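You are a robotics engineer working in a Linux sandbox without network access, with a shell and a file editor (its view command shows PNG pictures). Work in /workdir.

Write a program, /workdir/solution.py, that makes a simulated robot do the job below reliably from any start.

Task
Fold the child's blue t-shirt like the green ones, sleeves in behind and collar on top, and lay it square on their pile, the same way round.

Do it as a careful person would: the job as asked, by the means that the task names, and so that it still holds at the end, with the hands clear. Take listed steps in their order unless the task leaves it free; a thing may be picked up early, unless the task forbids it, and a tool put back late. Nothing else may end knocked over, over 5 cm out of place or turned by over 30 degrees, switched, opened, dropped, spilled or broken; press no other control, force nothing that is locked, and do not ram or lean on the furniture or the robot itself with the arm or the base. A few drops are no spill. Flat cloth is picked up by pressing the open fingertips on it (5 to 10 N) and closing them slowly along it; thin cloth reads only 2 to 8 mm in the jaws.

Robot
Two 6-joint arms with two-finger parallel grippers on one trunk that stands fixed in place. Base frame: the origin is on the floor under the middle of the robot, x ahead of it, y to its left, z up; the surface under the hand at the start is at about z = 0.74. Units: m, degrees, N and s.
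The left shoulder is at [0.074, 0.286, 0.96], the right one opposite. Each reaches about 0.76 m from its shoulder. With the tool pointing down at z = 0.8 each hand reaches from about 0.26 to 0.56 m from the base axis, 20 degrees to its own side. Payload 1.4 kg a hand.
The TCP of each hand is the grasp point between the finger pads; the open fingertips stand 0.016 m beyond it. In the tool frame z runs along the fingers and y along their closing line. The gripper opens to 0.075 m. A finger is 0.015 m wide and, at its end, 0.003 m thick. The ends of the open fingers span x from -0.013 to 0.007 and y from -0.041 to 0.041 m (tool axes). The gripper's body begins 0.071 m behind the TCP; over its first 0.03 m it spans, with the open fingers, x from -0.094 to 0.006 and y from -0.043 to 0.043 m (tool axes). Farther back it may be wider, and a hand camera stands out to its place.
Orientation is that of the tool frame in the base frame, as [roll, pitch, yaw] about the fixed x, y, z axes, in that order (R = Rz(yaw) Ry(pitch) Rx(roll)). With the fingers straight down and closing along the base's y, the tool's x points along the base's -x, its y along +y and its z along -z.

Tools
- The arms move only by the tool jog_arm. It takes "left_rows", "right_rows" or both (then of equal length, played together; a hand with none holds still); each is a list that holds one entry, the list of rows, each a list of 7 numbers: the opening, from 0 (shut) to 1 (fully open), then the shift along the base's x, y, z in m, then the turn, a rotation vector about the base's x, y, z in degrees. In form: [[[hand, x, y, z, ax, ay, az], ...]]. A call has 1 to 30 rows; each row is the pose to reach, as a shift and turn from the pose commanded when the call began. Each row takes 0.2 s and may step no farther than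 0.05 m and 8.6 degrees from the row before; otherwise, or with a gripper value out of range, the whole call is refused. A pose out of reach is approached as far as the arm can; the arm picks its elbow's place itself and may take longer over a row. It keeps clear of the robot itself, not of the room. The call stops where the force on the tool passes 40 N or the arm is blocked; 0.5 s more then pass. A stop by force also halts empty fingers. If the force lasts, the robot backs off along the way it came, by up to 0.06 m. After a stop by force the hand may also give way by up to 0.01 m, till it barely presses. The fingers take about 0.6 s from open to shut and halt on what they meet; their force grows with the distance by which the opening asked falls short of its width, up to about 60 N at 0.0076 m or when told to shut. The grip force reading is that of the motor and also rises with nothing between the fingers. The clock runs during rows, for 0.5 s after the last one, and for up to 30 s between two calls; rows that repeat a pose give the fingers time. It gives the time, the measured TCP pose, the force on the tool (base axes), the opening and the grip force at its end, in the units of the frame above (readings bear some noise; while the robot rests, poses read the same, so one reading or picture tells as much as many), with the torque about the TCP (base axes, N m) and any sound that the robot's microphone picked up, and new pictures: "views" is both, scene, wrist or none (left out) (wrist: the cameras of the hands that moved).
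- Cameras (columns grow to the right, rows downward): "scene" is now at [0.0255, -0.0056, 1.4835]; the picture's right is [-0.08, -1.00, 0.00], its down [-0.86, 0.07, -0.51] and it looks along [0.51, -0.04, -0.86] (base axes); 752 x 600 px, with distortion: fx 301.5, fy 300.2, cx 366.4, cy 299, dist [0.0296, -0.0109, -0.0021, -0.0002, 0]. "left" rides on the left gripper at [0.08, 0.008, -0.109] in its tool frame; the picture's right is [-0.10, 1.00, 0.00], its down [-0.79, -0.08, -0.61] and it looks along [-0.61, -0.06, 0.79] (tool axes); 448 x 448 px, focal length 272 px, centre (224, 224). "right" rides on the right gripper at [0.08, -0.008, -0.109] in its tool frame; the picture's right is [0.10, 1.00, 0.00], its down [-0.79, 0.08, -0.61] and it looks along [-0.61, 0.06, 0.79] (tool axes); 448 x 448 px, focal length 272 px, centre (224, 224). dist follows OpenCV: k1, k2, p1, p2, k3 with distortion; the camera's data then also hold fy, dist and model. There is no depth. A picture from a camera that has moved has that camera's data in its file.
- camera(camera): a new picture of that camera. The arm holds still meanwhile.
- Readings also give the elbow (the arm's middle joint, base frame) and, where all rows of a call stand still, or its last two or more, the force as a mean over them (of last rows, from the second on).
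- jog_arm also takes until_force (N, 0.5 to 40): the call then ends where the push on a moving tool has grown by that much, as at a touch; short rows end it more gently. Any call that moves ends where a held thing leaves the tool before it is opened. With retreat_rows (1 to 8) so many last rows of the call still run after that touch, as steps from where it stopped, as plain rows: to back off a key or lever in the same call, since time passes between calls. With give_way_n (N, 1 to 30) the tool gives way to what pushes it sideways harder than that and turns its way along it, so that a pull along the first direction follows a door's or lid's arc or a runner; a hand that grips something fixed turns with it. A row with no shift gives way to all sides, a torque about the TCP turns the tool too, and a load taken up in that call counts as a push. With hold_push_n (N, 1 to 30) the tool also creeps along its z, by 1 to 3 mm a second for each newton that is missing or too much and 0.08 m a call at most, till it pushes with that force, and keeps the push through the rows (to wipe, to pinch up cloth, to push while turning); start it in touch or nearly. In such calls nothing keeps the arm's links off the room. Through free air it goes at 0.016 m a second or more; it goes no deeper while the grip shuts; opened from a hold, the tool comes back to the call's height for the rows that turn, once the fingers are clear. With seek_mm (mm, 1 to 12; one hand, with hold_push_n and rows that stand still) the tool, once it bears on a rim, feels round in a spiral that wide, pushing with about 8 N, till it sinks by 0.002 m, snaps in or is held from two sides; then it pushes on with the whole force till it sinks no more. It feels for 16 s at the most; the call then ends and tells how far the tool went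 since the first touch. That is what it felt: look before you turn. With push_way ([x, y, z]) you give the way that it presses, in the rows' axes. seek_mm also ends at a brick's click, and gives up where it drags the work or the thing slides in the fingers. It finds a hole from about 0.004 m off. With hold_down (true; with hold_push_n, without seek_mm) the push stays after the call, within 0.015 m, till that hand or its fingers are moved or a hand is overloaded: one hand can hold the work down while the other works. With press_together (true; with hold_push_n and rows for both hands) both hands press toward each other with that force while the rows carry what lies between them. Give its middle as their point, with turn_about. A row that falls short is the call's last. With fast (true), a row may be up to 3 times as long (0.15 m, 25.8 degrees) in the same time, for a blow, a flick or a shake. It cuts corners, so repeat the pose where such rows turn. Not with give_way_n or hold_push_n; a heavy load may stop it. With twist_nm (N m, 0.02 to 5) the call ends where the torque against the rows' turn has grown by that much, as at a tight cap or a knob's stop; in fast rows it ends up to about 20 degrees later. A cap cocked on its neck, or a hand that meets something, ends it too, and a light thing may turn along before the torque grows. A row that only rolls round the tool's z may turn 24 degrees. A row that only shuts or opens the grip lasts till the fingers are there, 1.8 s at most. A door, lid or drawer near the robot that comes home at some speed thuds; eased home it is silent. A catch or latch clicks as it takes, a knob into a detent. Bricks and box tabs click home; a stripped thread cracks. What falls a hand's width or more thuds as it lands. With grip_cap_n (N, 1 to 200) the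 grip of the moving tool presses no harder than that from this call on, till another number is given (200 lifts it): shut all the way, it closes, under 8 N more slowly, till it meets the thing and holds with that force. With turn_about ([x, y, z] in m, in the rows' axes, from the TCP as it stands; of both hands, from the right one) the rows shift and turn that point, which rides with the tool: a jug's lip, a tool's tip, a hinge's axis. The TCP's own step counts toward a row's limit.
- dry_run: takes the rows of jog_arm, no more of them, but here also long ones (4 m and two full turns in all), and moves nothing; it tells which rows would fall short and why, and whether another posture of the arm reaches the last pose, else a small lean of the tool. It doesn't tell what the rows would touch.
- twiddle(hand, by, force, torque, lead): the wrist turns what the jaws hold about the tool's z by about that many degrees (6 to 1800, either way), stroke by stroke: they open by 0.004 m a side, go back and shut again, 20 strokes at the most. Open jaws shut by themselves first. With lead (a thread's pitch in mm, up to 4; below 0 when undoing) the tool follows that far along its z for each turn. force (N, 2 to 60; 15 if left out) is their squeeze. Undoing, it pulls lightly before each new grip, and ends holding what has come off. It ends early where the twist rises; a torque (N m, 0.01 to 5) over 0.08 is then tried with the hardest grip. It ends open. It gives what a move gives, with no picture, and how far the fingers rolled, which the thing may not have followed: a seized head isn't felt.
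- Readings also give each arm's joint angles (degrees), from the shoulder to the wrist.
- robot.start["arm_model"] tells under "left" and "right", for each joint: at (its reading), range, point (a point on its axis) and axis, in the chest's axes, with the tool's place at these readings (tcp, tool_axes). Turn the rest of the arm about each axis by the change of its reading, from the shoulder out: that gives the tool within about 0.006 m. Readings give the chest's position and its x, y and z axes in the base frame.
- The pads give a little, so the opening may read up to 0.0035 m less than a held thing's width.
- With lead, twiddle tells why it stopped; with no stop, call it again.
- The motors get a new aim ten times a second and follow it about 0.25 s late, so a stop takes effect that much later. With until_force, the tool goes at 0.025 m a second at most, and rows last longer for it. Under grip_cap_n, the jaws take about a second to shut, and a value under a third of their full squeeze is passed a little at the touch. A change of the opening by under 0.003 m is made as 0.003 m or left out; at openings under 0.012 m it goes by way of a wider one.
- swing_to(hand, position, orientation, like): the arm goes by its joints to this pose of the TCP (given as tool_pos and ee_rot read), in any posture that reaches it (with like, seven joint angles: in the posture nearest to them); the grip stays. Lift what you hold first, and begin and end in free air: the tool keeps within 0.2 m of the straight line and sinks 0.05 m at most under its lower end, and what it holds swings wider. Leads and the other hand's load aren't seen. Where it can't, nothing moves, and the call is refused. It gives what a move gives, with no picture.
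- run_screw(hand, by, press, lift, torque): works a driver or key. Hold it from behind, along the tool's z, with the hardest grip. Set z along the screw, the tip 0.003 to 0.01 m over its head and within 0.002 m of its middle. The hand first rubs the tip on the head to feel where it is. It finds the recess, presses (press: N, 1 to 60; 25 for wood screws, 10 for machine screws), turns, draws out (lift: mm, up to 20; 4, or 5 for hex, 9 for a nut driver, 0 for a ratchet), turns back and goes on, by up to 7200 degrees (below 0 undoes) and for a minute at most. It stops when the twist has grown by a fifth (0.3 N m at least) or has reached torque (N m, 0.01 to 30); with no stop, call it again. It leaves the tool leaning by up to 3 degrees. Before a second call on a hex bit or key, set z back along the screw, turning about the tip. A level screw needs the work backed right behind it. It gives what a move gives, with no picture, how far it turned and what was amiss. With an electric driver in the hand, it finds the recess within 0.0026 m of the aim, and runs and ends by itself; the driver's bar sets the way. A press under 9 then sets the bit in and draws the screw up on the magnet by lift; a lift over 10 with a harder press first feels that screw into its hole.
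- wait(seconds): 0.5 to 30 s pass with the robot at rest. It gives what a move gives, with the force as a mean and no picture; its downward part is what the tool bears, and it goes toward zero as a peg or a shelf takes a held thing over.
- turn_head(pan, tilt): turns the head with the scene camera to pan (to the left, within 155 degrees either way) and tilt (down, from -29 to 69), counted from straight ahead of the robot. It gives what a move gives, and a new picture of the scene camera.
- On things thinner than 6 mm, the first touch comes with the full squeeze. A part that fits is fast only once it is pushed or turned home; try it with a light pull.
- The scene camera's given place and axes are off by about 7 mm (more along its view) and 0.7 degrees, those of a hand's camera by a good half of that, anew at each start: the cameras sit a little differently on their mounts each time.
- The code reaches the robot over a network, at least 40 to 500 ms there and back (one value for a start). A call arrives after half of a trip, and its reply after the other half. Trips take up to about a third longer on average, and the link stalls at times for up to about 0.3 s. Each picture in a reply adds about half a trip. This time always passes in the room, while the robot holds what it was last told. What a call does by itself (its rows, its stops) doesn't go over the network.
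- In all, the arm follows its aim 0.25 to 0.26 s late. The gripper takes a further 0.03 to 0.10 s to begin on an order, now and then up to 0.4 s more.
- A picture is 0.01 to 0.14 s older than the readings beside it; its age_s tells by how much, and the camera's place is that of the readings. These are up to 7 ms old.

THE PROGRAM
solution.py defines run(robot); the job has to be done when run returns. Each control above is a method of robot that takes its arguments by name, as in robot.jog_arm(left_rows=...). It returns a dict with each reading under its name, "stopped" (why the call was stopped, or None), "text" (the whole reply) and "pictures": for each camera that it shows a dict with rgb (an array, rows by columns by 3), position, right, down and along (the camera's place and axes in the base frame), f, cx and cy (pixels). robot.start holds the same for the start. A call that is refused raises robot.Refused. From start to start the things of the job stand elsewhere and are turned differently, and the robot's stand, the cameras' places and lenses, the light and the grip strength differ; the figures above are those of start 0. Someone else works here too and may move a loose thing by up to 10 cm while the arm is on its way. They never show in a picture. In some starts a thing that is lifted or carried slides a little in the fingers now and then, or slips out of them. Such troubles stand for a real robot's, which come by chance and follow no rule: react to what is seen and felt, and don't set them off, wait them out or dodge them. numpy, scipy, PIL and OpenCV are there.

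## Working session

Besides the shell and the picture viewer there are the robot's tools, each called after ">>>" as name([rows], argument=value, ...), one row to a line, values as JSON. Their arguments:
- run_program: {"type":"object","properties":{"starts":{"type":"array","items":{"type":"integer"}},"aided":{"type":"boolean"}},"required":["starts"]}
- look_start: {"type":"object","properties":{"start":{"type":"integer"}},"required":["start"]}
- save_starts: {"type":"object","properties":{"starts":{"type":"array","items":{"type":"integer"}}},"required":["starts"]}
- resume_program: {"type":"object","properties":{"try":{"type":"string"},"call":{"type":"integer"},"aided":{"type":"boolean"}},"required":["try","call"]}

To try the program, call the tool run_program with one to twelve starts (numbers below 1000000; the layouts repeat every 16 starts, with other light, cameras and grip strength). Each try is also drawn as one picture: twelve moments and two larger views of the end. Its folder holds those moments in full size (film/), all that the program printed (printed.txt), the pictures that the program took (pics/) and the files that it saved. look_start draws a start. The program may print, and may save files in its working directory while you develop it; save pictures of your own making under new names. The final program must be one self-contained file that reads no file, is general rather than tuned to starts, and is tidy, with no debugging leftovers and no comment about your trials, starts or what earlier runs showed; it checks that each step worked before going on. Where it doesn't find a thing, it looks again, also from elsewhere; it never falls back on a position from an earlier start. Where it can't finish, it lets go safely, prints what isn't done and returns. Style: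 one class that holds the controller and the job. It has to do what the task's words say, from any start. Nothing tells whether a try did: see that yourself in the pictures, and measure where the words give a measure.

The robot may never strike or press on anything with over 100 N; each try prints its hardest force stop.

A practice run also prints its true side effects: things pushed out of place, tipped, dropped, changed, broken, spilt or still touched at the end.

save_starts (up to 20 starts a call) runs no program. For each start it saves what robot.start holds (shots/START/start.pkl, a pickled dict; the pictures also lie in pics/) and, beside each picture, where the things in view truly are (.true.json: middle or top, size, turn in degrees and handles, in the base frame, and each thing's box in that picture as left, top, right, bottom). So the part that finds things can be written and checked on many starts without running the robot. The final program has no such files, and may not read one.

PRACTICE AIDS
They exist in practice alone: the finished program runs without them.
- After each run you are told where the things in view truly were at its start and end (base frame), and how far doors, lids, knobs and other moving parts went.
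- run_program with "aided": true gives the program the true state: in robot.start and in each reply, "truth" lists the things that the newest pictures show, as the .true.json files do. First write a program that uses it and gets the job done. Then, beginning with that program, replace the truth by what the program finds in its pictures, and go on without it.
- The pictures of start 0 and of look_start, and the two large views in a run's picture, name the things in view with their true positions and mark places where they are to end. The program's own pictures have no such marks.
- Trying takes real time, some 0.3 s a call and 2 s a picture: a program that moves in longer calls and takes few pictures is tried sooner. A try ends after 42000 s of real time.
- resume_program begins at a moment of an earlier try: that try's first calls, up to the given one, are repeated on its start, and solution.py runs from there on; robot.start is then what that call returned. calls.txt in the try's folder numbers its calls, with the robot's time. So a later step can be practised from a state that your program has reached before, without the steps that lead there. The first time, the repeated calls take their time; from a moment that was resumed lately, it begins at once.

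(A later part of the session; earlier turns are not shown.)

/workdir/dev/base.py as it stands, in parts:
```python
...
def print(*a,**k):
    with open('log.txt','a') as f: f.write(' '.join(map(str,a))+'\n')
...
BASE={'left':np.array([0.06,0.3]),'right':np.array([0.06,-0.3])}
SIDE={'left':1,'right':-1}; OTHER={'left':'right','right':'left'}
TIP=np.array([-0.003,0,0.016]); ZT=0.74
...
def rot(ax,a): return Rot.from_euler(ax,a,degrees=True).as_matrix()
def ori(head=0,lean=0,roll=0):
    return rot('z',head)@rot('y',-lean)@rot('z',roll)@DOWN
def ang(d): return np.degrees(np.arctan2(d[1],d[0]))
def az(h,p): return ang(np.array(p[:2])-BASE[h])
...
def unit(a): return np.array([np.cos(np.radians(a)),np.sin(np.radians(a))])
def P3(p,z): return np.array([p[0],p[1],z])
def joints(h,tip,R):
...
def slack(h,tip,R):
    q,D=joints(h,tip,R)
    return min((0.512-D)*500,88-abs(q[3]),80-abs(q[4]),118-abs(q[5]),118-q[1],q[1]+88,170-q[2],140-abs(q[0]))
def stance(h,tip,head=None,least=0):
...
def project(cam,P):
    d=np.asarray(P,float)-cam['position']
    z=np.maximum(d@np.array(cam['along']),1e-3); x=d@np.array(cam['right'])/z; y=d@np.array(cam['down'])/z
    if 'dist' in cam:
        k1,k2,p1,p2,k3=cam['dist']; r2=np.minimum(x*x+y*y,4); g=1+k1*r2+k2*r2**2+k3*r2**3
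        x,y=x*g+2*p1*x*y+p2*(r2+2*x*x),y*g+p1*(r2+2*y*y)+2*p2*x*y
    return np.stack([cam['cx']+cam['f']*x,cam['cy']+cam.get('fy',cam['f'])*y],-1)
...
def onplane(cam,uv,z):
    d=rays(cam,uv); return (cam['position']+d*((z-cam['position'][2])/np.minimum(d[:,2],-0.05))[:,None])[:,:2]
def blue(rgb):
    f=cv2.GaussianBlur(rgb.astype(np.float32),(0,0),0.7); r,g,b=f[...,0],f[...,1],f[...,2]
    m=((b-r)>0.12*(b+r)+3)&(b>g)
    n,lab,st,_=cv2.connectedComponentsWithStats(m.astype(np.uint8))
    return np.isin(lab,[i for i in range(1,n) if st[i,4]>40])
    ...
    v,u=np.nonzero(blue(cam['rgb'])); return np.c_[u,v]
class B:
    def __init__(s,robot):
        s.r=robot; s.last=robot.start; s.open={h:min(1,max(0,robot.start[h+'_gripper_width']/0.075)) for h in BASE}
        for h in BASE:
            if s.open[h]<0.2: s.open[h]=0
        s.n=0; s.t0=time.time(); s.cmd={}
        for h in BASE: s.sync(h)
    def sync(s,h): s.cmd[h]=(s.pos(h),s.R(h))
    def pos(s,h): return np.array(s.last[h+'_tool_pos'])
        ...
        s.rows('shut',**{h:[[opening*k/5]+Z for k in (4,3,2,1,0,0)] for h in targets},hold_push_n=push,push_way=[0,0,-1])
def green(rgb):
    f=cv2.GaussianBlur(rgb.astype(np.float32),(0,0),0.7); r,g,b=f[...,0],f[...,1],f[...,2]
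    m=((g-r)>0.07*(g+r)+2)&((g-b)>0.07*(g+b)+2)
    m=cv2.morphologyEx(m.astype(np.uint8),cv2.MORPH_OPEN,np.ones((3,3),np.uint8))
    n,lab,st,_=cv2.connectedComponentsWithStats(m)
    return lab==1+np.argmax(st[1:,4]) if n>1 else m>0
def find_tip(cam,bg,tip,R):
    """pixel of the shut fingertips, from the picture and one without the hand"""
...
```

View /workdir/tmp/r.png

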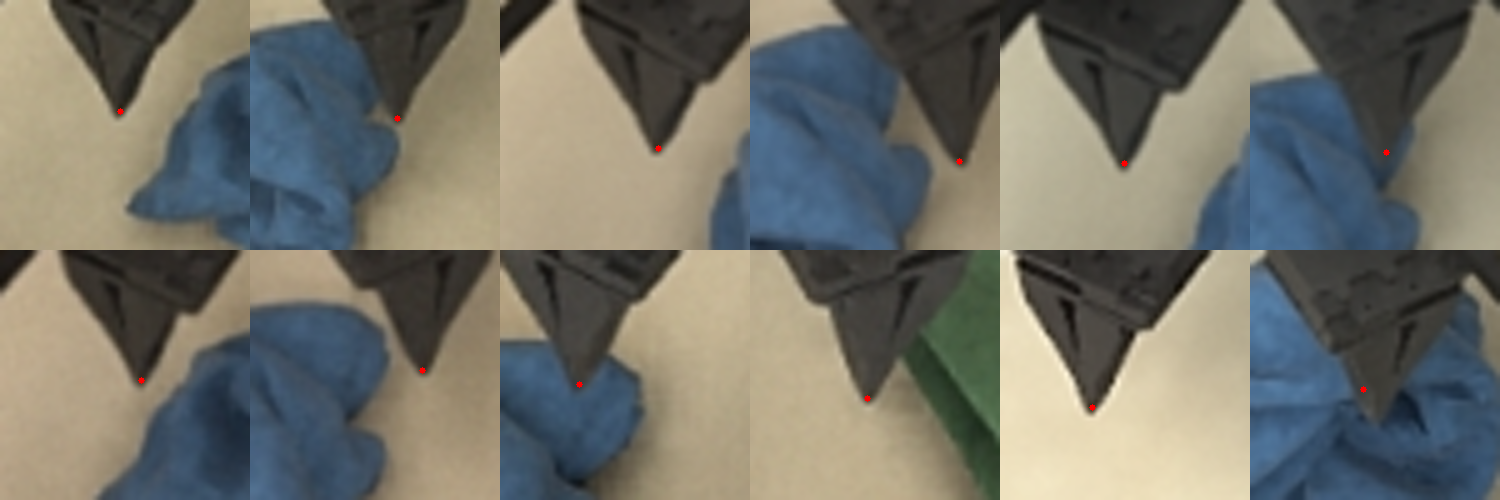

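```bash
cd /workdir; python3 - <<'E'
s=open('dev/base.py').read()
head=s[:s.index('class B:')]; tail=s[s.index('def green(rgb)'):]
open('dev/base.py','w').write(head+tail+'''
from scipy.optimize import least_squares
def norm(v): return np.linalg.norm(v,axis=-1)
class B:
    def __init__(s,robot):
        s.r=robot; s.last=robot.start; s.open={h:min(1,max(0,robot.start[h+'_gripper_width']/0.075)) for h in BASE}
        for h in BASE:
            if s.open[h]<0.2: s.open[h]=0
        s.n=0; s.t0=time.time(); s.cmd={}; s.fix=np.zeros(6); s.off={h:np.zeros(3) for h in BASE}
        for h in BASE: s.sync(h)
    def sync(s,h): s.cmd[h]=(s.tip(h),s.R(h))
    def R(s,h): return rot('xyz',s.last[h+'_ee_rot'])
    def tip(s,h): return np.array(s.last[h+'_tool_pos'])+s.R(h)@TIP+s.off[h]
    def width(s,h): return s.last[h+'_gripper_width']
    def note(s,tag,rep,hands=BASE):
        if 'left_tool_pos' in rep: s.last=rep
        o=f"{tag} t={s.last['t']:.1f} wall={time.time()-s.t0:.0f}"+(f" STOP={rep.get('stopped')}" if rep.get('stopped') else '')
        for h in hands: o+=f" | {h[0]} {s.tip(h)} e{np.round(1000*(s.tip(h)-s.cmd[h][0])).astype(int)} F{np.round(s.last[h+'_force']).astype(int)} w{s.last[h+'_gripper_width']*1000:.1f}"
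        print(o)
        for l in rep['text'].split('\\n'):
            if not l.startswith(('t:','left_','right_','chest','head pan','left joints','right joints','truth','stopped')): print('     >',l[:200])
        return rep
    def path(s,tag,speed=0.047,hold=0,turn=8.3,**kw):
        """ways: lists of (tip, R[, opening[, rows]])"""
        ways={h:kw.pop(h) for h in BASE if h in kw}
        tcp=lambda c:(np.array(c[0])-c[1]@TIP,c[1])
        cur={h:tcp(s.cmd[h]) for h in ways}; ref=dict(cur); seq={h:[] for h in ways}
        for i in range(len(next(iter(ways.values())))):
            n=1; goal={}
            for h in ways:
                w=ways[h][i]; p,R=goal[h]=tcp(w)
                if len(w)>2 and w[2] is not None: s.open[h]=w[2]
                n=max(n,w[3] if len(w)>3 else 1,int(np.ceil(norm(p-cur[h][0])/speed)),int(np.ceil(np.degrees(Rot.from_matrix(R@cur[h][1].T).magnitude())/turn)))
            for h in ways:
                p,R=goal[h];p0,R0=cur[h];w=Rot.from_matrix(R@R0.T).as_rotvec()
                for k in range(1,n+1): seq[h].append((p0+(p-p0)*k/n,Rot.from_rotvec(w*k/n).as_matrix()@R0,s.open[h]))
                cur[h]=(p,R)
        for h in ways: seq[h]+=[seq[h][-1]]*hold
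        N=len(seq[h])
        for a in range(0,N,30):
            args={}
            for h in ways:
                args[h+'_rows']=[[[float(o),*map(float,p-ref[h][0]),*map(float,Rot.from_matrix(R@ref[h][1].T).as_rotvec(degrees=True))] for p,R,o in seq[h][a:a+30]]]
                ref[h]=seq[h][a:a+30][-1]; s.cmd[h]=(ref[h][0]+ref[h][1]@TIP,ref[h][1])
            rep=s.note(tag,s.r.jog_arm(**args,**kw),ways)
            if rep['stopped']:
                for h in ways: s.sync(h)
                break
        return rep
    def resync(s):
        for h in BASE:
            if norm(s.tip(h)-s.cmd[h][0])>0.015 or Rot.from_matrix(s.R(h)@s.cmd[h][1].T).magnitude()>0.06: print('  resync',h); s.sync(h)
    def fixed(s,c,f=None):
        f=s.fix if f is None else f; Q=Rot.from_rotvec(f[3:]).as_matrix()
        return dict(c,position=c['position']+f[:3],**{k:Q@c[k] for k in('right','down','along')})
    def pic(s,cam,tag=''):
        rep=s.r.camera(camera=cam); s.n+=1; c=rep['pictures'][cam]
        if cam=='scene': c=s.fixed(c)
        tr=rep.get('truth',[]); tr=tr['things'] if isinstance(tr,dict) else tr
        pickle.dump(dict(c,truth=tr,tips={h:s.tip(h) for h in BASE},Rs={h:s.R(h) for h in BASE},open=dict(s.open)),open(f'p{s.n:02d}_{cam}_{tag}.pkl','wb'))
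        for t in tr:
            if 'blue' in t['name']:
                s.truth=t; s.K=K=np.array(t['own_corners']+[t['neck']])
                print(f'   pic{s.n} truth',K.tolist(),t['lies_open'],t['top_z'],*[f'{h[0]} {norm(K-s.tip(h))}' for h in BASE if s.open[h]==0])
        return c
    def parkpose(s,h): return (np.array([0.2,0.55*SIDE[h],0.98]),ori(60*SIDE[h],10))
    def park(s,*hs):
        w={}
        for h in hs:
            p,R=s.cmd[h]; q=P3(p,max(p[2],0.88)); w[h]=[(q,R if slack(h,q,R)>0 else stance(h,q)),s.parkpose(h)]
        s.path('park',**w); s.resync()
    def calibrate(s,bg):
        edge=np.array([0.010,0,0]); obs=[]
        bright=cv2.erode(((bg['rgb'].max(2)>100)&~blue(bg['rgb'])&~green(bg['rgb'])).astype(np.uint8),np.ones((25,25),np.uint8))
        for h in BASE:
            C=[P3(BASE[h]+r*unit(a*SIDE[h]),0.84) for r in (0.28,0.36,0.44) for a in range(-60,31,10)]
            C=[p for p in C if p[0]>0.27 and bright[tuple(np.clip(project(bg,p)[::-1].astype(int),0,[599,751]))]]
            pts=[]
            for want in ([0.5,0.3],[0.45,0.1],[0.3,0.05]):
                want=np.array(want)*[1,SIDE[h]]; C2=[p for p in C if all(norm(p-q)>0.08 for q in pts)]
                if C2: pts.append(min(C2,key=lambda p:norm(p[:2]-want)))
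            for p in pts:
                s.path('cal',**{h:[(p,ori(az(h,p)),0)]},hold=1); c=s.r.camera(camera='scene')['pictures']['scene']
                t=s.tip(h)+s.R(h)@edge; uv=find_tip(c,bg,t,s.R(h))
                if uv is not None: obs.append((h,t,uv))
            s.park(h)
        def res(x):
            c=s.fixed(bg,x[:6]); o={'left':x[6:9],'right':x[9:]}
            return np.concatenate([(project(c,t+o[h])-uv)/1.2 for h,t,uv in obs]+[x[:3]/0.007,x[3:6]/0.01,x[6:]/np.tile([0.003,0.003,0.002],2)])
        r=least_squares(res,np.zeros(12),loss='soft_l1',f_scale=2,x_scale=0.01); s.fix=r.x[:6]
        s.off={'left':r.x[6:9]*[1,1,0],'right':r.x[9:]*[1,1,0]}
        for h in BASE: s.sync(h)
        print('cal',r.x*1000,r.fun[:2*len(obs)])
    def pinch(s,targets,opening=0.6,push=7,high=0.80,look=False):
        """targets: hand -> (xy, head)"""
        w={}; w2={}
        for h,(p,hd) in targets.items():
            R=stance(h,P3(p,0.78),hd); c=s.cmd[h][0]; mid=P3((c[:2]+2*p)/3,max(high+0.04,min(c[2],0.9)))
            w[h]=[(mid,R if slack(h,mid,R)>0 else stance(h,mid),opening),(P3(p,high),R)]
            lo=P3(p,ZT+0.003-push*norm(p-BASE[h])/170)
            w2[h]=[(P3(p,ZT+0.015),R),(lo,R,None,2),(lo,R)]+[(lo,R,opening*k/4) for k in (3,2,1,0,0)]
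        if look:
            s.path('over',**w)
            for h in targets: s.pic(h,'over')
            s.path('pinch',**w2)
        else: s.path('pinch',**{h:w[h]+w2[h] for h in w})
    def release(s,*hs,opening=0.5,back=None):
        w={}
        for h in hs:
            p,R=s.cmd[h]; q=p-R[:,2]*0.03+[0,0,0.02]; q2=P3(q,max(q[2],0.86))
            w[h]=[(p,R,opening),(p,R),(q,R),(q2,R if slack(h,q2,R)>0 else stance(h,q2))]
        return w
''')
E
cat > dev/e5.py <<'E'
LAY={0:(.461,-.023),2:(.554,-.13),3:(.488,.094),4:(.497,.095),6:(.497,-.086),7:(.445,-.035),8:(.513,-.131),9:(.454,-.022),10:(.413,-.151),11:(.527,-.16),12:(.433,-.046),13:(.436,.221),14:(.441,-.004),15:(.456,-.132),1:(.412,-.279),5:(.461,.237)}
def outline(cam,z=ZT+0.005):
    m=blue(cam['rgb']).astype(np.uint8); cs,_=cv2.findContours(m,cv2.RETR_EXTERNAL,cv2.CHAIN_APPROX_NONE)
    return onplane(cam,max(cs,key=cv2.contourArea)[:,0],z)
def inset(O,p,d=0.015):
    near=O[norm(O-p)<0.05].mean(0); c=O.mean(0); e=near-p+0.1*(c-p)/norm(c-p)*0.05
    return p+e/norm(e)*d
def hold_pose(h,x,y,z,least=0): 
    p=np.array([x,y,z]); return (p,stance(h,p,-SIDE[h]*15,least))
def both(b,tag,yc,d,pts,**kw):
    return b.path(tag,**{h:[hold_pose(h,x,yc+SIDE[h]*d/2,z,l) for x,z,l in pts] for h in BASE},**kw)
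def spread(b,pl,pr,yc,style,dmax=0.56):
    b.pinch({'left':(pl,az('left',pl)),'right':(pr,az('right',pr))},high=0.83)
    d=max(norm(pl-pr)+0.03,0.2); x0=0.25 if style=='away' else 0.36
    w={}
    for h in BASE:
        p=P3(b.cmd[h][0],0.88); w[h]=[(p,stance(h,p)),hold_pose(h,x0,yc+SIDE[h]*d/2,1.13,45)]
    b.path('lift',**w)
    while d<dmax:
        m=b.tip('left')[1]-b.tip('right')[1]; print('   gap',round(d,3),round(m,3))
        if d-m>0.014: d=m-0.005; break
        if min(b.width(h) for h in BASE)<0.001: break
        d+=0.045; both(b,'wider',yc,d,[(x0,1.13,45)])
    b.pic('scene','taut')
    if style=='fling':
        both(b,'fling',yc,d,[(0.48,1.13,48),(0.61,1.10,51),(0.58,0.99,45),(0.50,0.89,39),(0.43,0.83,33),(0.38,0.80,30),(0.34,0.78,27),(0.30,0.765,24)],speed=0.148,turn=25,fast=True)
    elif style=='drag':
        both(b,'drag',yc,d,[(0.55,1.13,45),(0.70,1.10,60),(0.55,0.93,42),(0.42,0.81,30),(0.30,0.765,24)])
    else:
        both(b,'away',yc,d,[(0.38,0.98,36),(0.52,0.84,30),(0.63,0.765,30)])
    w=b.release('left','right')
    b.path('release',**{h:w[h]+[b.parkpose(h)] for h in w}); b.resync()
def arc(b,h,p,q,hd,top,end=0.762,n=5):
    w=[]
    for k in range(1,n+1):
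        a=np.pi*k/n; f=(1-np.cos(a))/2; t=P3(p+(q-p)*f,ZT+0.01+(end-ZT-0.01)*f+top*np.sin(a)); w.append((t,stance(h,t,hd)))
    return w
def run(robot):
    b=B(robot)
    b.path('park',**{h:[b.parkpose(h)] for h in BASE})
    robot.turn_head(pan=0,tilt=58)
    cam=b.pic('scene','heap'); lane=min(LAY,key=lambda k:norm(np.array(LAY[k])-b.truth['centre'][:2]))
    style={0:'fling',2:'drag',3:'away',4:'fling',6:'drag',7:'away',8:'fling',9:'drag',10:'fling',11:'away',12:'fling',14:'drag'}[lane]; print('lane',lane,style)
    b.calibrate(cam); cam=b.pic('scene','heap')
    v,u=np.nonzero(green(cam['rgb'])); G=onplane(cam,np.c_[u,v],0.775); yc=max(0.02,G[:,1].max()+0.28)
    flat=False
    for it in range(6):
        O=outline(cam); K=b.K[:,:2]
        ex=[norm(O-k).min()<0.018 and all(norm(k-K[j])>0.04 for j in range(4) if j!=i) for i,k in enumerate(K[:4])]
        ok=lambda p:min(norm(p-BASE[h]) for h in BASE)<0.66
        ex=[e and ok(k) for e,k in zip(ex,K)]
        if it and b.truth['lies_open']>0.85 and K[4,0]-K[:2,0].mean()>0.28: flat=True; break
        if it==5: break
        st=style
        if it==0: pair=[O[np.argmax(O[:,1])],O[np.argmin(O[:,1])]]; why='ends'
        else:
            for i,j in ((0,1),(0,3),(1,2),(2,3),(0,2),(1,3)):
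                if ex[i] and ex[j]: pair=[K[i],K[j]]; why=(i,j); break
            else:
                O2=np.array([p for p in O if ok(p)]); ks=[i for i in range(4) if ex[i]]
                p=K[ks[0]] if ks else O2[np.argmax(norm(O2-O.mean(0)))]
                pair=[p,O2[np.argmax(norm(O2-p))]]; why=('far',ks[:1])
            if why==(0,1) and st=='away': st='drag'
        pair=[inset(O,p) for p in pair]
        if max(norm(pair[0]-BASE['left']),norm(pair[1]-BASE['right']))+0.3*(pair[1][1]-pair[0][1])>max(norm(pair[1]-BASE['left']),norm(pair[0]-BASE['right']))+0.3*(pair[0][1]-pair[1][1]): pair=pair[::-1]
        print('ITER',it,why,ex,pair)
        spread(b,pair[0],pair[1],yc,st)
        cam=b.pic('scene',f'laid{it}')
    if not flat: return
    K=b.K[:,:2]; o=K[:2].mean(0); L=norm(K[4]-o); V=(K[4]-o)/L; U=np.array([-V[1],V[0]]); hd=ang(V)
    print('FLAT',L,[( (k-o)@U,(k-o)@V) for k in K])
    half=0.085
    for h in BASE:
        sd=SIDE[h]; S=max(K[2:4],key=lambda k:sd*(k-o)@U); su,sv=abs((S-o)@U)-0.03,(S-o)@V-0.025
        p=o+U*sd*su+V*sv; q=o+U*sd*(2*half-su)+V*(sv-0.01)
        b.pinch({h:(p,hd)},opening=0.55,look=True)
        b.path('sleeve',**{h:arc(b,h,p,q,hd,0.07)})
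        b.path('release',**b.release(h,opening=0.4))
        H=max(K[:2],key=lambda k:sd*(k-o)@U); su=abs((H-o)@U)-0.008
        p=o+U*sd*su+V*0.02; q=o+U*sd*(2*half-su)+V*0.02
        b.pinch({h:(p,hd)},opening=0.5,look=True)
        b.path('hem',**{h:arc(b,h,p,q,hd,0.035,0.757)})
        w=b.release(h,opening=0.35); b.path('release',**{h:w[h]+[b.parkpose(h)]}); b.resync()
        cam=b.pic('scene','side')
    vf=L-0.215
    P={h:o+U*SIDE[h]*(half-0.005)+V*0.02 for h in BASE}
    b.pinch({h:(P[h],hd) for h in BASE},opening=0.6,look=True)
    b.path('bottom',**{h:arc(b,h,P[h],P[h]+V*2*(vf-0.02),hd,vf*0.7,0.775,6) for h in BASE})
    w=b.release('left','right',opening=0.4); b.path('release',**{h:w[h]+[b.parkpose(h)] for h in w}); b.resync()
    b.pic('scene','folded')
E
cat > dev/mock.py <<'E'
"""Kinematic stand-in for the robot: checks rows and reach, replays saved pictures."""
import sys,os,pickle,glob,importlib.util,numpy as np
from scipy.spatial.transform import Rotation as Rot
sys.path.insert(0,'/workdir/dev'); import base
class Robot:
    class Refused(Exception): pass
    def __init__(s,start,pics):
        s.start=pickle.load(open(f'/workdir/shots/{start}/start.pkl','rb')); s.st=dict(s.start); s.pics=pics; s.k=0; s.calls=0
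    def jog_arm(s,fast=False,**kw):
        s.st=dict(s.st,text='t: 0',stopped=None); s.calls+=1
        assert len({len(kw[k][0]) for k in kw if k.endswith('rows') and k!='retreat_rows'})==1
        for h in('left','right'):
            if h+'_rows' not in kw: continue
            rows=np.array(kw[h+'_rows'][0]); assert 1<=len(rows)<=30 and np.isfinite(rows).all(); m=3 if fast else 1
            p=np.array(s.st[h+'_tool_pos']); R=Rot.from_euler('xyz',s.st[h+'_ee_rot'],degrees=True); q=np.zeros(7); worst=(9,)
            for r in rows:
                assert 0<=r[0]<=1 and np.linalg.norm(r[1:4]-q[1:4])<=0.05*m and (Rot.from_rotvec(r[4:],degrees=True)*Rot.from_rotvec(q[4:],degrees=True).inv()).magnitude()<=np.radians(8.6*m),r
                q=r; RR=(Rot.from_rotvec(r[4:],degrees=True)*R); t=p+r[1:4]+RR.as_matrix()@base.TIP
                worst=min(worst,(base.slack(h,t,RR.as_matrix()),tuple(t.round(3).tolist()),tuple(base.joints(h,t,RR.as_matrix())[0].round().tolist())))
            if worst[0]<-1: print('call',s.calls,h,'OUT OF REACH',worst)
            s.st[h+'_tool_pos']=list(p+q[1:4]); s.st[h+'_ee_rot']=list(RR.as_euler('xyz',degrees=True)); s.st[h+'_gripper_width']=max(q[0]*0.075,0.004)
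        s.st['t']+=0.2*len(rows)+0.7
        return s.st
    def turn_head(s,**k): return dict(s.st,**s.camera('scene'))
    def wait(s,seconds): return s.st
    def camera(s,camera):
        c=s.pics(s,camera)
        return {'stopped':None,'text':'t: 0','truth':c.get('truth',[]),'pictures':{camera:c}}
def load():
    os.makedirs('/workdir/tmp/mock',exist_ok=True); os.chdir('/workdir/tmp/mock')
    for f in glob.glob('*'): os.remove(f)
    sp=importlib.util.spec_from_file_location('sol','/workdir/solution.py'); m=importlib.util.module_from_spec(sp); sp.loader.exec_module(m); return m
E
cat dev/base.py dev/e5.py > solution.py; cat > tmp/a.py <<'E'
import sys; sys.path.insert(0,'/workdir/dev')
from mock import *
m=load()
for lane in (9,0,3):
  heap=pickle.load(open(f'/workdir/runs/005_start{lane}/p01_scene_heap.pkl','rb')); end=pickle.load(open(f'/workdir/runs/005_start9/p13_scene_end.pkl','rb'))
  def pics(r,cam):
    if r.calls<14: return heap
    if r.calls<34: return end
    return dict(end,truth=[dict(end['truth'][0],lies_open=.95,own_corners=[[.3,.16,.74],[.3,-.12,.74],[.58,-.21,.74],[.58,.25,.74]],neck=[.67,.02,.74])])
  r=Robot(lane,pics); m.run(r); print(lane,r.calls,r.st['t'])
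E
python3 tmp/a.py; grep -E '!|ITER' tmp/mock/log.txt | head
```

```text
9 61 147.50000000000003
0 60 139.60000000000002
3 61 145.70000000000002
ITER 0 ends [np.False_, np.False_, np.True_, np.False_] [array([0.41 , 0.077]), array([ 0.486, -0.122])]
ITER 1 (0, 3) [np.True_, False, False, np.True_] [array([0.549, 0.091]), array([ 0.385, -0.124])]
ITER 2 (0, 3) [np.True_, False, False, np.True_] [array([0.549, 0.091]), array([ 0.385, -0.124])]
ITER 0 ends [np.False_, np.False_, np.True_, np.True_] [array([0.457, 0.098]), array([ 0.55 , -0.113])]
ITER 1 (0, 3) [np.True_, False, False, np.True_] [array([0.549, 0.091]), array([ 0.385, -0.124])]
ITER 2 (0, 3) [np.True_, False, False, np.True_] [array([0.549, 0.091]), array([ 0.385, -0.124])]
ITER 0 ends [np.False_, np.False_, np.True_, np.True_] [array([0.471, 0.19 ]), array([0.482, 0.015])]
ITER 1 (0, 3) [np.True_, False, False, np.True_] [array([0.549, 0.091]), array([ 0.385, -0.124])]
ITER 2 (0, 3) [np.True_, False, False, np.True_] [array([0.549, 0.091]), array([ 0.385, -0.124])]
```

>>> run_program(starts=[0,2,3,4,6,7,8,9,10,11,12,14], aided=true)

```text
start 0: the program ran to its end; ended at 67 s after 48 calls; force stops 0; side effects: none; picture: runs/007_start0/film.png
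truly, at the start (base frame, m): blue t-shirt middle [0.461, -0.023, 0.766], its own corners (two of the hem, then the upper outer ends) [[0.478, -0.031, 0.741], [0.449, 0.029, 0.741], [0.431, 0.067, 0.745], [0.52, -0.102, 0.741]], the middle of its top edge [0.471, 0.092, 0.741], 24% lying open; folded green t-shirt middle [0.497, -0.509, 0.771], turned -76.0 degrees; folded green t-shirt middle [0.496, -0.5, 0.75], turned -78.0 degrees
truly, at the end (base frame, m): blue t-shirt middle [0.398, 0.024, 0.754], its own corners (two of the hem, then the upper outer ends) [[0.401, -0.114, 0.742], [0.484, 0.01, 0.742], [0.483, 0.105, 0.741], [0.311, -0.111, 0.741]], the middle of its top edge [0.328, 0.131, 0.77], 39% lying open; folded green t-shirt middle [0.497, -0.509, 0.771], turned -76.0 degrees; folded green t-shirt middle [0.496, -0.5, 0.75], turned -78.0 degrees

start 2: the program ran to its end; ended at 145 s after 51 calls; force stops 0; side effects: none; picture: runs/007_start2/film.png
truly, at the start (base frame, m): blue t-shirt middle [0.554, -0.13, 0.766], its own corners (two of the hem, then the upper outer ends) [[0.568, -0.143, 0.741], [0.559, -0.077, 0.741], [0.553, -0.035, 0.745], [0.586, -0.224, 0.741]], the middle of its top edge [0.599, -0.024, 0.741], 24% lying open; folded green t-shirt middle [0.497, -0.482, 0.771], turned -81.0 degrees; folded green t-shirt middle [0.497, -0.474, 0.75], turned -84.0 degrees
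truly, at the end (base frame, m): blue t-shirt middle [0.461, 0.036, 0.746], its own corners (two of the hem, then the upper outer ends) [[0.325, -0.1, 0.742], [0.318, 0.111, 0.741], [0.577, 0.196, 0.761], [0.577, -0.187, 0.749]], the middle of its top edge [0.653, 0.054, 0.742], 80% lying open; folded green t-shirt middle [0.497, -0.482, 0.771], turned -81.0 degrees; folded green t-shirt middle [0.497, -0.474, 0.75], turned -84.0 degrees

start 3: the program ran to its end; ended at 94 s after 48 calls; force stops 0; side effects: none; picture: runs/007_start3/film.png
truly, at the start (base frame, m): blue t-shirt middle [0.488, 0.094, 0.766], its own corners (two of the hem, then the upper outer ends) [[0.507, 0.095, 0.741], [0.452, 0.134, 0.741], [0.418, 0.158, 0.745], [0.579, 0.054, 0.741]], the middle of its top edge [0.441, 0.199, 0.741], 24% lying open; folded green t-shirt middle [0.537, -0.32, 0.771], turned -96.0 degrees; folded green t-shirt middle [0.536, -0.322, 0.75], turned -98.0 degrees
truly, at the end (base frame, m): blue t-shirt middle [0.574, 0.059, 0.754], its own corners (two of the hem, then the upper outer ends) [[0.474, -0.019, 0.751], [0.441, 0.037, 0.752], [0.428, 0.132, 0.752], [0.543, 0.119, 0.741]], the middle of its top edge [0.615, 0.181, 0.758], 37% lying open; folded green t-shirt middle [0.537, -0.32, 0.771], turned -96.0 degrees; folded green t-shirt middle [0.536, -0.322, 0.75], turned -98.0 degrees

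start 4: the program ran to its end; ended at 110 s after 51 calls; force stops 0; side effects: none; picture: runs/007_start4/film.png
truly, at the start (base frame, m): blue t-shirt middle [0.497, 0.095, 0.766], its own corners (two of the hem, then the upper outer ends) [[0.516, 0.095, 0.741], [0.462, 0.136, 0.741], [0.429, 0.161, 0.745], [0.586, 0.051, 0.741]], the middle of its top edge [0.453, 0.201, 0.741], 24% lying open; folded green t-shirt middle [0.49, -0.297, 0.771], turned -93.0 degrees; folded green t-shirt middle [0.488, -0.296, 0.75], turned -96.0 degrees
truly, at the end (base frame, m): blue t-shirt middle [0.382, 0.082, 0.746], its own corners (two of the hem, then the upper outer ends) [[0.399, -0.165, 0.753], [0.455, -0.105, 0.743], [0.493, 0.234, 0.744], [0.546, 0.141, 0.752]], the middle of its top edge [0.321, 0.269, 0.753], 55% lying open; folded green t-shirt middle [0.49, -0.297, 0.771], turned -93.0 degrees; folded green t-shirt middle [0.488, -0.296, 0.75], turned -96.0 degrees

start 6: the program ran to its end; ended at 135 s after 51 calls; force stops 0; side effects: none; picture: runs/007_start6/film.png
truly, at the start (base frame, m): blue t-shirt middle [0.497, -0.086, 0.766], its own corners (two of the hem, then the upper outer ends) [[0.516, -0.085, 0.741], [0.461, -0.046, 0.741], [0.427, -0.022, 0.745], [0.588, -0.126, 0.741]], the middle of its top edge [0.45, 0.019, 0.741], 24% lying open; folded green t-shirt middle [0.505, -0.413, 0.771], turned -108.0 degrees; folded green t-shirt middle [0.503, -0.409, 0.75], turned -110.0 degrees
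truly, at the end (base frame, m): blue t-shirt middle [0.467, 0.059, 0.752], its own corners (two of the hem, then the upper outer ends) [[0.354, -0.01, 0.744], [0.34, 0.117, 0.761], [0.582, 0.195, 0.747], [0.517, -0.103, 0.741]], the middle of its top edge [0.47, 0.123, 0.742], 52% lying open; folded green t-shirt middle [0.505, -0.413, 0.771], turned -108.0 degrees; folded green t-shirt middle [0.503, -0.409, 0.75], turned -110.0 degrees

start 7: the program ran to its end; ended at 141 s after 48 calls; force stops 0; side effects: none; picture: runs/007_start7/film.png
truly, at the start (base frame, m): blue t-shirt middle [0.445, -0.035, 0.766], its own corners (two of the hem, then the upper outer ends) [[0.462, -0.044, 0.741], [0.435, 0.018, 0.741], [0.417, 0.056, 0.745], [0.503, -0.116, 0.741]], the middle of its top edge [0.458, 0.079, 0.741], 24% lying open; folded green t-shirt middle [0.48, -0.357, 0.771], turned -86.0 degrees; folded green t-shirt middle [0.481, -0.352, 0.75], turned -89.0 degrees
truly, at the end (base frame, m): blue t-shirt middle [0.476, 0.049, 0.749], its own corners (two of the hem, then the upper outer ends) [[0.277, -0.086, 0.75], [0.287, 0.15, 0.742], [0.514, 0.19, 0.741], [0.585, -0.125, 0.741]], the middle of its top edge [0.665, 0.087, 0.743], 75% lying open; folded green t-shirt middle [0.48, -0.357, 0.771], turned -86.0 degrees; folded green t-shirt middle [0.481, -0.352, 0.75], turned -89.0 degrees

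start 8: the program ran to its end; ended at 143 s after 53 calls; force stops 0; side effects: none; picture: runs/007_start8/film.png
truly, at the start (base frame, m): blue t-shirt middle [0.513, -0.131, 0.766], its own corners (two of the hem, then the upper outer ends) [[0.531, -0.136, 0.741], [0.491, -0.083, 0.741], [0.465, -0.049, 0.745], [0.588, -0.196, 0.741]], the middle of its top edge [0.499, -0.017, 0.741], 24% lying open; folded green t-shirt middle [0.503, -0.494, 0.771], turned -92.0 degrees; folded green t-shirt middle [0.501, -0.493, 0.75], turned -94.0 degrees
truly, at the end (base frame, m): blue t-shirt middle [0.41, 0.051, 0.746], its own corners (two of the hem, then the upper outer ends) [[0.273, -0.145, 0.745], [0.546, -0.175, 0.743], [0.325, 0.096, 0.743], [0.324, 0.185, 0.767]], the middle of its top edge [0.478, 0.237, 0.745], 66% lying open; folded green t-shirt middle [0.503, -0.494, 0.771], turned -92.0 degrees; folded green t-shirt middle [0.501, -0.493, 0.75], turned -94.0 degrees

start 9: the program ran to its end; ended at 83 s after 48 calls; force stops 0; side effects: none; picture: runs/007_start9/film.png
truly, at the start (base frame, m): blue t-shirt middle [0.454, -0.022, 0.766], its own corners (two of the hem, then the upper outer ends) [[0.472, -0.027, 0.741], [0.432, 0.027, 0.741], [0.407, 0.06, 0.745], [0.527, -0.089, 0.741]], the middle of its top edge [0.442, 0.092, 0.741], 24% lying open; folded green t-shirt middle [0.462, -0.37, 0.771], turned -86.0 degrees; folded green t-shirt middle [0.462, -0.365, 0.75], turned -89.0 degrees
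truly, at the end (base frame, m): blue t-shirt middle [0.393, -0.007, 0.755], its own corners (two of the hem, then the upper outer ends) [[0.425, -0.153, 0.771], [0.579, -0.074, 0.742], [0.452, 0.107, 0.744], [0.452, -0.085, 0.762]], the middle of its top edge [0.34, 0.133, 0.762], 42% lying open; folded green t-shirt middle [0.462, -0.37, 0.771], turned -86.0 degrees; folded green t-shirt middle [0.462, -0.365, 0.75], turned -89.0 degrees

start 10: the program ran to its end; ended at 152 s after 51 calls; force stops 0; side effects: none; picture: runs/007_start10/film.png
truly, at the start (base frame, m): blue t-shirt middle [0.413, -0.151, 0.766], its own corners (two of the hem, then the upper outer ends) [[0.43, -0.157, 0.741], [0.395, -0.1, 0.741], [0.373, -0.065, 0.745], [0.48, -0.223, 0.741]], the middle of its top edge [0.41, -0.036, 0.741], 24% lying open; folded green t-shirt middle [0.451, -0.463, 0.771], turned -85.0 degrees; folded green t-shirt middle [0.451, -0.457, 0.75], turned -87.0 degrees
truly, at the end (base frame, m): blue t-shirt middle [0.372, -0.003, 0.748], its own corners (two of the hem, then the upper outer ends) [[0.53, -0.17, 0.742], [0.488, 0.118, 0.745], [0.306, 0.19, 0.747], [0.347, -0.18, 0.758]], the middle of its top edge [0.412, -0.02, 0.746], 58% lying open; folded green t-shirt middle [0.451, -0.463, 0.771], turned -85.0 degrees; folded green t-shirt middle [0.451, -0.457, 0.75], turned -87.0 degrees

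start 11: the program ran to its end; ended at 88 s after 50 calls; force stops 0; side effects: none; picture: runs/007_start11/film.png
truly, at the start (base frame, m): blue t-shirt middle [0.527, -0.16, 0.766], its own corners (two of the hem, then the upper outer ends) [[0.546, -0.164, 0.741], [0.504, -0.112, 0.741], [0.478, -0.079, 0.745], [0.603, -0.224, 0.741]], the middle of its top edge [0.511, -0.046, 0.741], 24% lying open; folded green t-shirt middle [0.421, -0.469, 0.771], turned -88.0 degrees; folded green t-shirt middle [0.419, -0.465, 0.75], turned -90.0 degrees
truly, at the end (base frame, m): blue t-shirt middle [0.547, -0.024, 0.75], its own corners (two of the hem, then the upper outer ends) [[0.525, -0.16, 0.75], [0.336, -0.115, 0.748], [0.439, 0.177, 0.754], [0.549, -0.079, 0.745]], the middle of its top edge [0.635, 0.131, 0.75], 58% lying open; folded green t-shirt middle [0.421, -0.469, 0.771], turned -88.0 degrees; folded green t-shirt middle [0.419, -0.465, 0.75], turned -90.0 degrees

start 12: the program ran to its end; ended at 171 s after 56 calls; force stops 0; side effects: none; picture: runs/007_start12/film.png
truly, at the start (base frame, m): blue t-shirt middle [0.433, -0.046, 0.766], its own corners (two of the hem, then the upper outer ends) [[0.452, -0.049, 0.741], [0.407, 0.0, 0.741], [0.378, 0.031, 0.745], [0.513, -0.105, 0.741]], the middle of its top edge [0.409, 0.066, 0.741], 24% lying open; folded green t-shirt middle [0.536, -0.441, 0.771], turned -117.0 degrees; folded green t-shirt middle [0.534, -0.432, 0.75], turned -120.0 degrees
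truly, at the end (base frame, m): blue t-shirt middle [0.37, 0.034, 0.75], its own corners (two of the hem, then the upper outer ends) [[0.37, -0.203, 0.742], [0.477, -0.111, 0.744], [0.402, 0.079, 0.755], [0.508, 0.043, 0.749]], the middle of its top edge [0.325, 0.218, 0.742], 50% lying open; folded green t-shirt middle [0.536, -0.441, 0.771], turned -117.0 degrees; folded green t-shirt middle [0.534, -0.432, 0.75], turned -120.0 degrees

start 14: the program ran to its end; ended at 100 s after 50 calls; force stops 0; side effects: none; picture: runs/007_start14/film.png
truly, at the start (base frame, m): blue t-shirt middle [0.441, -0.004, 0.766], its own corners (two of the hem, then the upper outer ends) [[0.458, -0.014, 0.741], [0.434, 0.049, 0.741], [0.419, 0.088, 0.745], [0.494, -0.088, 0.741]], the middle of its top edge [0.461, 0.109, 0.741], 24% lying open; folded green t-shirt middle [0.424, -0.464, 0.771], turned -77.0 degrees; folded green t-shirt middle [0.423, -0.455, 0.75], turned -80.0 degrees
truly, at the end (base frame, m): blue t-shirt middle [0.366, 0.039, 0.751], its own corners (two of the hem, then the upper outer ends) [[0.546, -0.096, 0.745], [0.533, 0.21, 0.744], [0.317, 0.218, 0.772], [0.331, -0.157, 0.748]], the middle of its top edge [0.322, 0.039, 0.742], 59% lying open; folded green t-shirt middle [0.424, -0.464, 0.771], turned -77.0 degrees; folded green t-shirt middle [0.423, -0.455, 0.75], turned -80.0 degrees
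```

```bash
cd /workdir; for s in 0 2 3 4 6 7 8 9 10 11 12 14; do f=runs/007_start$s/log.txt; echo "$(grep ^lane $f) $(grep wall $f | tail -1 | cut -d'|' -f1) $(grep ITER $f | sed -E 's/ \[.*//; s/ITER . //' | tr '\n' ' ') $(grep -c STOP $f) $(grep FLAT $f | cut -c1-12)"; done
```

```text
lane 0 fling release t=66.6 wall=481  ends (0, 3) (0, 1) (0, 1) (0, 3)  2 
lane 2 drag release t=144.6 wall=1297  ends (0, 1) (0, 1) (0, 1) (0, 1)  1 
lane 3 away release t=93.2 wall=539  ends (0, 1) (0, 1) (0, 1) (0, 1)  2 
lane 4 fling release t=109.6 wall=1146  ends ('far', (0, 1) (0, 1) (0, 1)  1 
lane 6 drag release t=134.3 wall=1409  ends ('far', (0, 1) (0, 1) (0, 1)  1 
lane 7 away release t=140.9 wall=1376  ends (0, 1) (0, 1) (0, 1) (0, 1)  0 
lane 8 fling release t=143.0 wall=1667  ends (0, 2) ('far', (0, 2) (0, 3)  0 
lane 9 drag release t=82.7 wall=680  ends (0, 1) (0, 1) (0, 1) (0, 1)  5 
lane 10 fling release t=151.9 wall=1801  ends (0, 2) ('far', (0, 1) (2, 3)  0 
lane 11 away release t=87.8 wall=505  ends (0, 1) ('far', (1, 3) (1, 3)  0 
lane 12 fling release t=170.0 wall=1826  ends (0, 2) (0, 3) ('far', (0, 3)  0 
lane 14 drag release t=100.0 wall=964  ends (0, 3) ('far', (2, 3) (0, 1)  1 
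```

```bash
cd /workdir; grep -v 'truth' runs/007_start9/log.txt | tail -n +10 | cut -c1-230 | head -24; grep -h -o 'STOP=[^|]*' runs/007_*/log.txt | cut -c1-150| sed -E 's/row [0-9]+/row/' | sort | uniq -c; A=""; for s in 2 7 10 8; do A="$A top:runs/007_start$s/p*laid*"; done; set -f; python3 dev/viz.py 5 340 $A
```

```text
park t=26.7 wall=30 | r [ 0.202 -0.55   0.979] e[ 2  0 -1] F[-3  5 -4] w0.0
cal [ -6.716  23.039   4.546   1.92   -3.768 -10.851   2.481   0.261   0.709  -1.205  -2.695  -1.089] [ 1.122  0.17   1.218 -0.336 -3.083  0.895  1.043 -5.886  0.129 -0.52  -2.321  2.409]
ITER 0 ends [np.False_, np.False_, np.True_, np.True_] [array([0.407, 0.098]), array([ 0.484, -0.104])]
pinch t=43.5 wall=430 | l [0.407 0.091 0.741] e[ 0 -8 14] F[ 1 -2  8] w4.1 | r [ 0.482 -0.099  0.742] e[-2  5 18] F[0 0 6] w4.4
lift t=46.4 wall=506 | l [0.358 0.138 1.127] e[-2 -5 -3] F[-3  1 -6] w3.9 | r [ 0.355 -0.092  1.136] e[-5 11  6] F[0 3 5] w4.4
   gap 0.246 0.23
drag t=51.6 wall=608 | l [0.316 0.13  0.767] e[16 -2  2] F[ 3 -3 -2] w3.9 | r [ 0.312 -0.087  0.771] e[12  6  6] F[ 2  3 -2] w4.4
     > left hand out of reach, approached as far as the arm can: row 21 (row 21: the arm would meet the robot's body; short by 0.014 m and 1.0 degrees)
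     > right hand out of reach, approached as far as the arm can: row 21 (row 21: the arm would meet the robot's body; short by 0.013 m and 1.0 degrees)
release t=56.0 wall=649 | l [0.211 0.55  0.984] e[11  0  4] F[-3 -5 -4] w37.7 | r [ 0.212 -0.548  0.984] e[12  2  4] F[-3  3 -2] w37.5
ITER 1 (0, 1) [np.True_, np.True_, np.True_, np.False_] [array([ 0.424, -0.138]), array([ 0.566, -0.067])]
pinch t=61.0 wall=654 | l [ 0.415 -0.067  0.859] e[ -9  71 139] F[ 0 -1  0] w44.9 | r [ 0.552 -0.1    0.852] e[-13 -33 132] F[-11  -5  -2] w45.3
     > left hand out of reach, approached as far as the arm can: row 19 (row 19: the arm would meet the other arm; short by 0.036 m and 0.0 degrees)
     > right hand out of reach, approached as far as the arm can: row 19 (row 19: the arm would meet the other arm; short by 0.009 m and 0.0 degrees)
lift t=62.6 wall=655 | l [ 0.417 -0.068  0.972] e[  57 -188 -158] F[-4  3 -4] w0.0 | r [ 0.561 -0.097  0.979] e[ 201  -17 -151] F[-1 -1 -1] w0.0
     > left hand out of reach, approached as far as the arm can: row 3 (row 3: the arm would meet the other arm; short by 0.004 m and 0.0 degrees)
   gap 0.2 0.029
drag t=63.9 wall=658 | l [ 0.417 -0.068  0.972] e[ 117 -100  207] F[ 2 -1 -1] w0.0 | r [ 0.562 -0.097  0.98 ] e[ 262 -105  215] F[0 0 0] w0.0
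     > left hand out of reach, approached as far as the arm can: row 1 (row 1: the arm would meet the other arm; short by 0.042 m and 2.0 degrees)
     > right hand out of reach, approached as far as the arm can: row 1 (row 1: the arm can't take that pose from this posture; short by 0.046 m and 3.0 degrees)
release t=65.5 wall=659 | l [ 0.413 -0.067  0.981] e[ 213 -617    1] F[ 0  2 -1] w38.0 | r [ 0.555 -0.096  0.977] e[355 454  -3] F[ 1  2 -2] w38.0
     > left hand out of reach, approached as far as the arm can: row 3 (row 3: the arm would meet the other arm; short by 0.015 m and 0.0 degrees)
     > right hand out of reach, approached as far as the arm can: row 3 (row 3: the arm can't take that pose from this posture; short by 0.018 m and 0.0 degrees)
  resync left
      9 STOP=stopped in row (left hand): the arm was blocked (arm near the other arm); the commanded pose is now the measured one 
      2 STOP=stopped in row (left hand): the arm was blocked (forearm on the other arm); the commanded pose is now the measured one 
      1 STOP=stopped in row (left hand): the arm was blocked (hand on the other arm); the commanded pose is now the measured one 
      1 STOP=stopped in row (right hand): the held thing left the tool; the commanded pose is now the measured one 
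```

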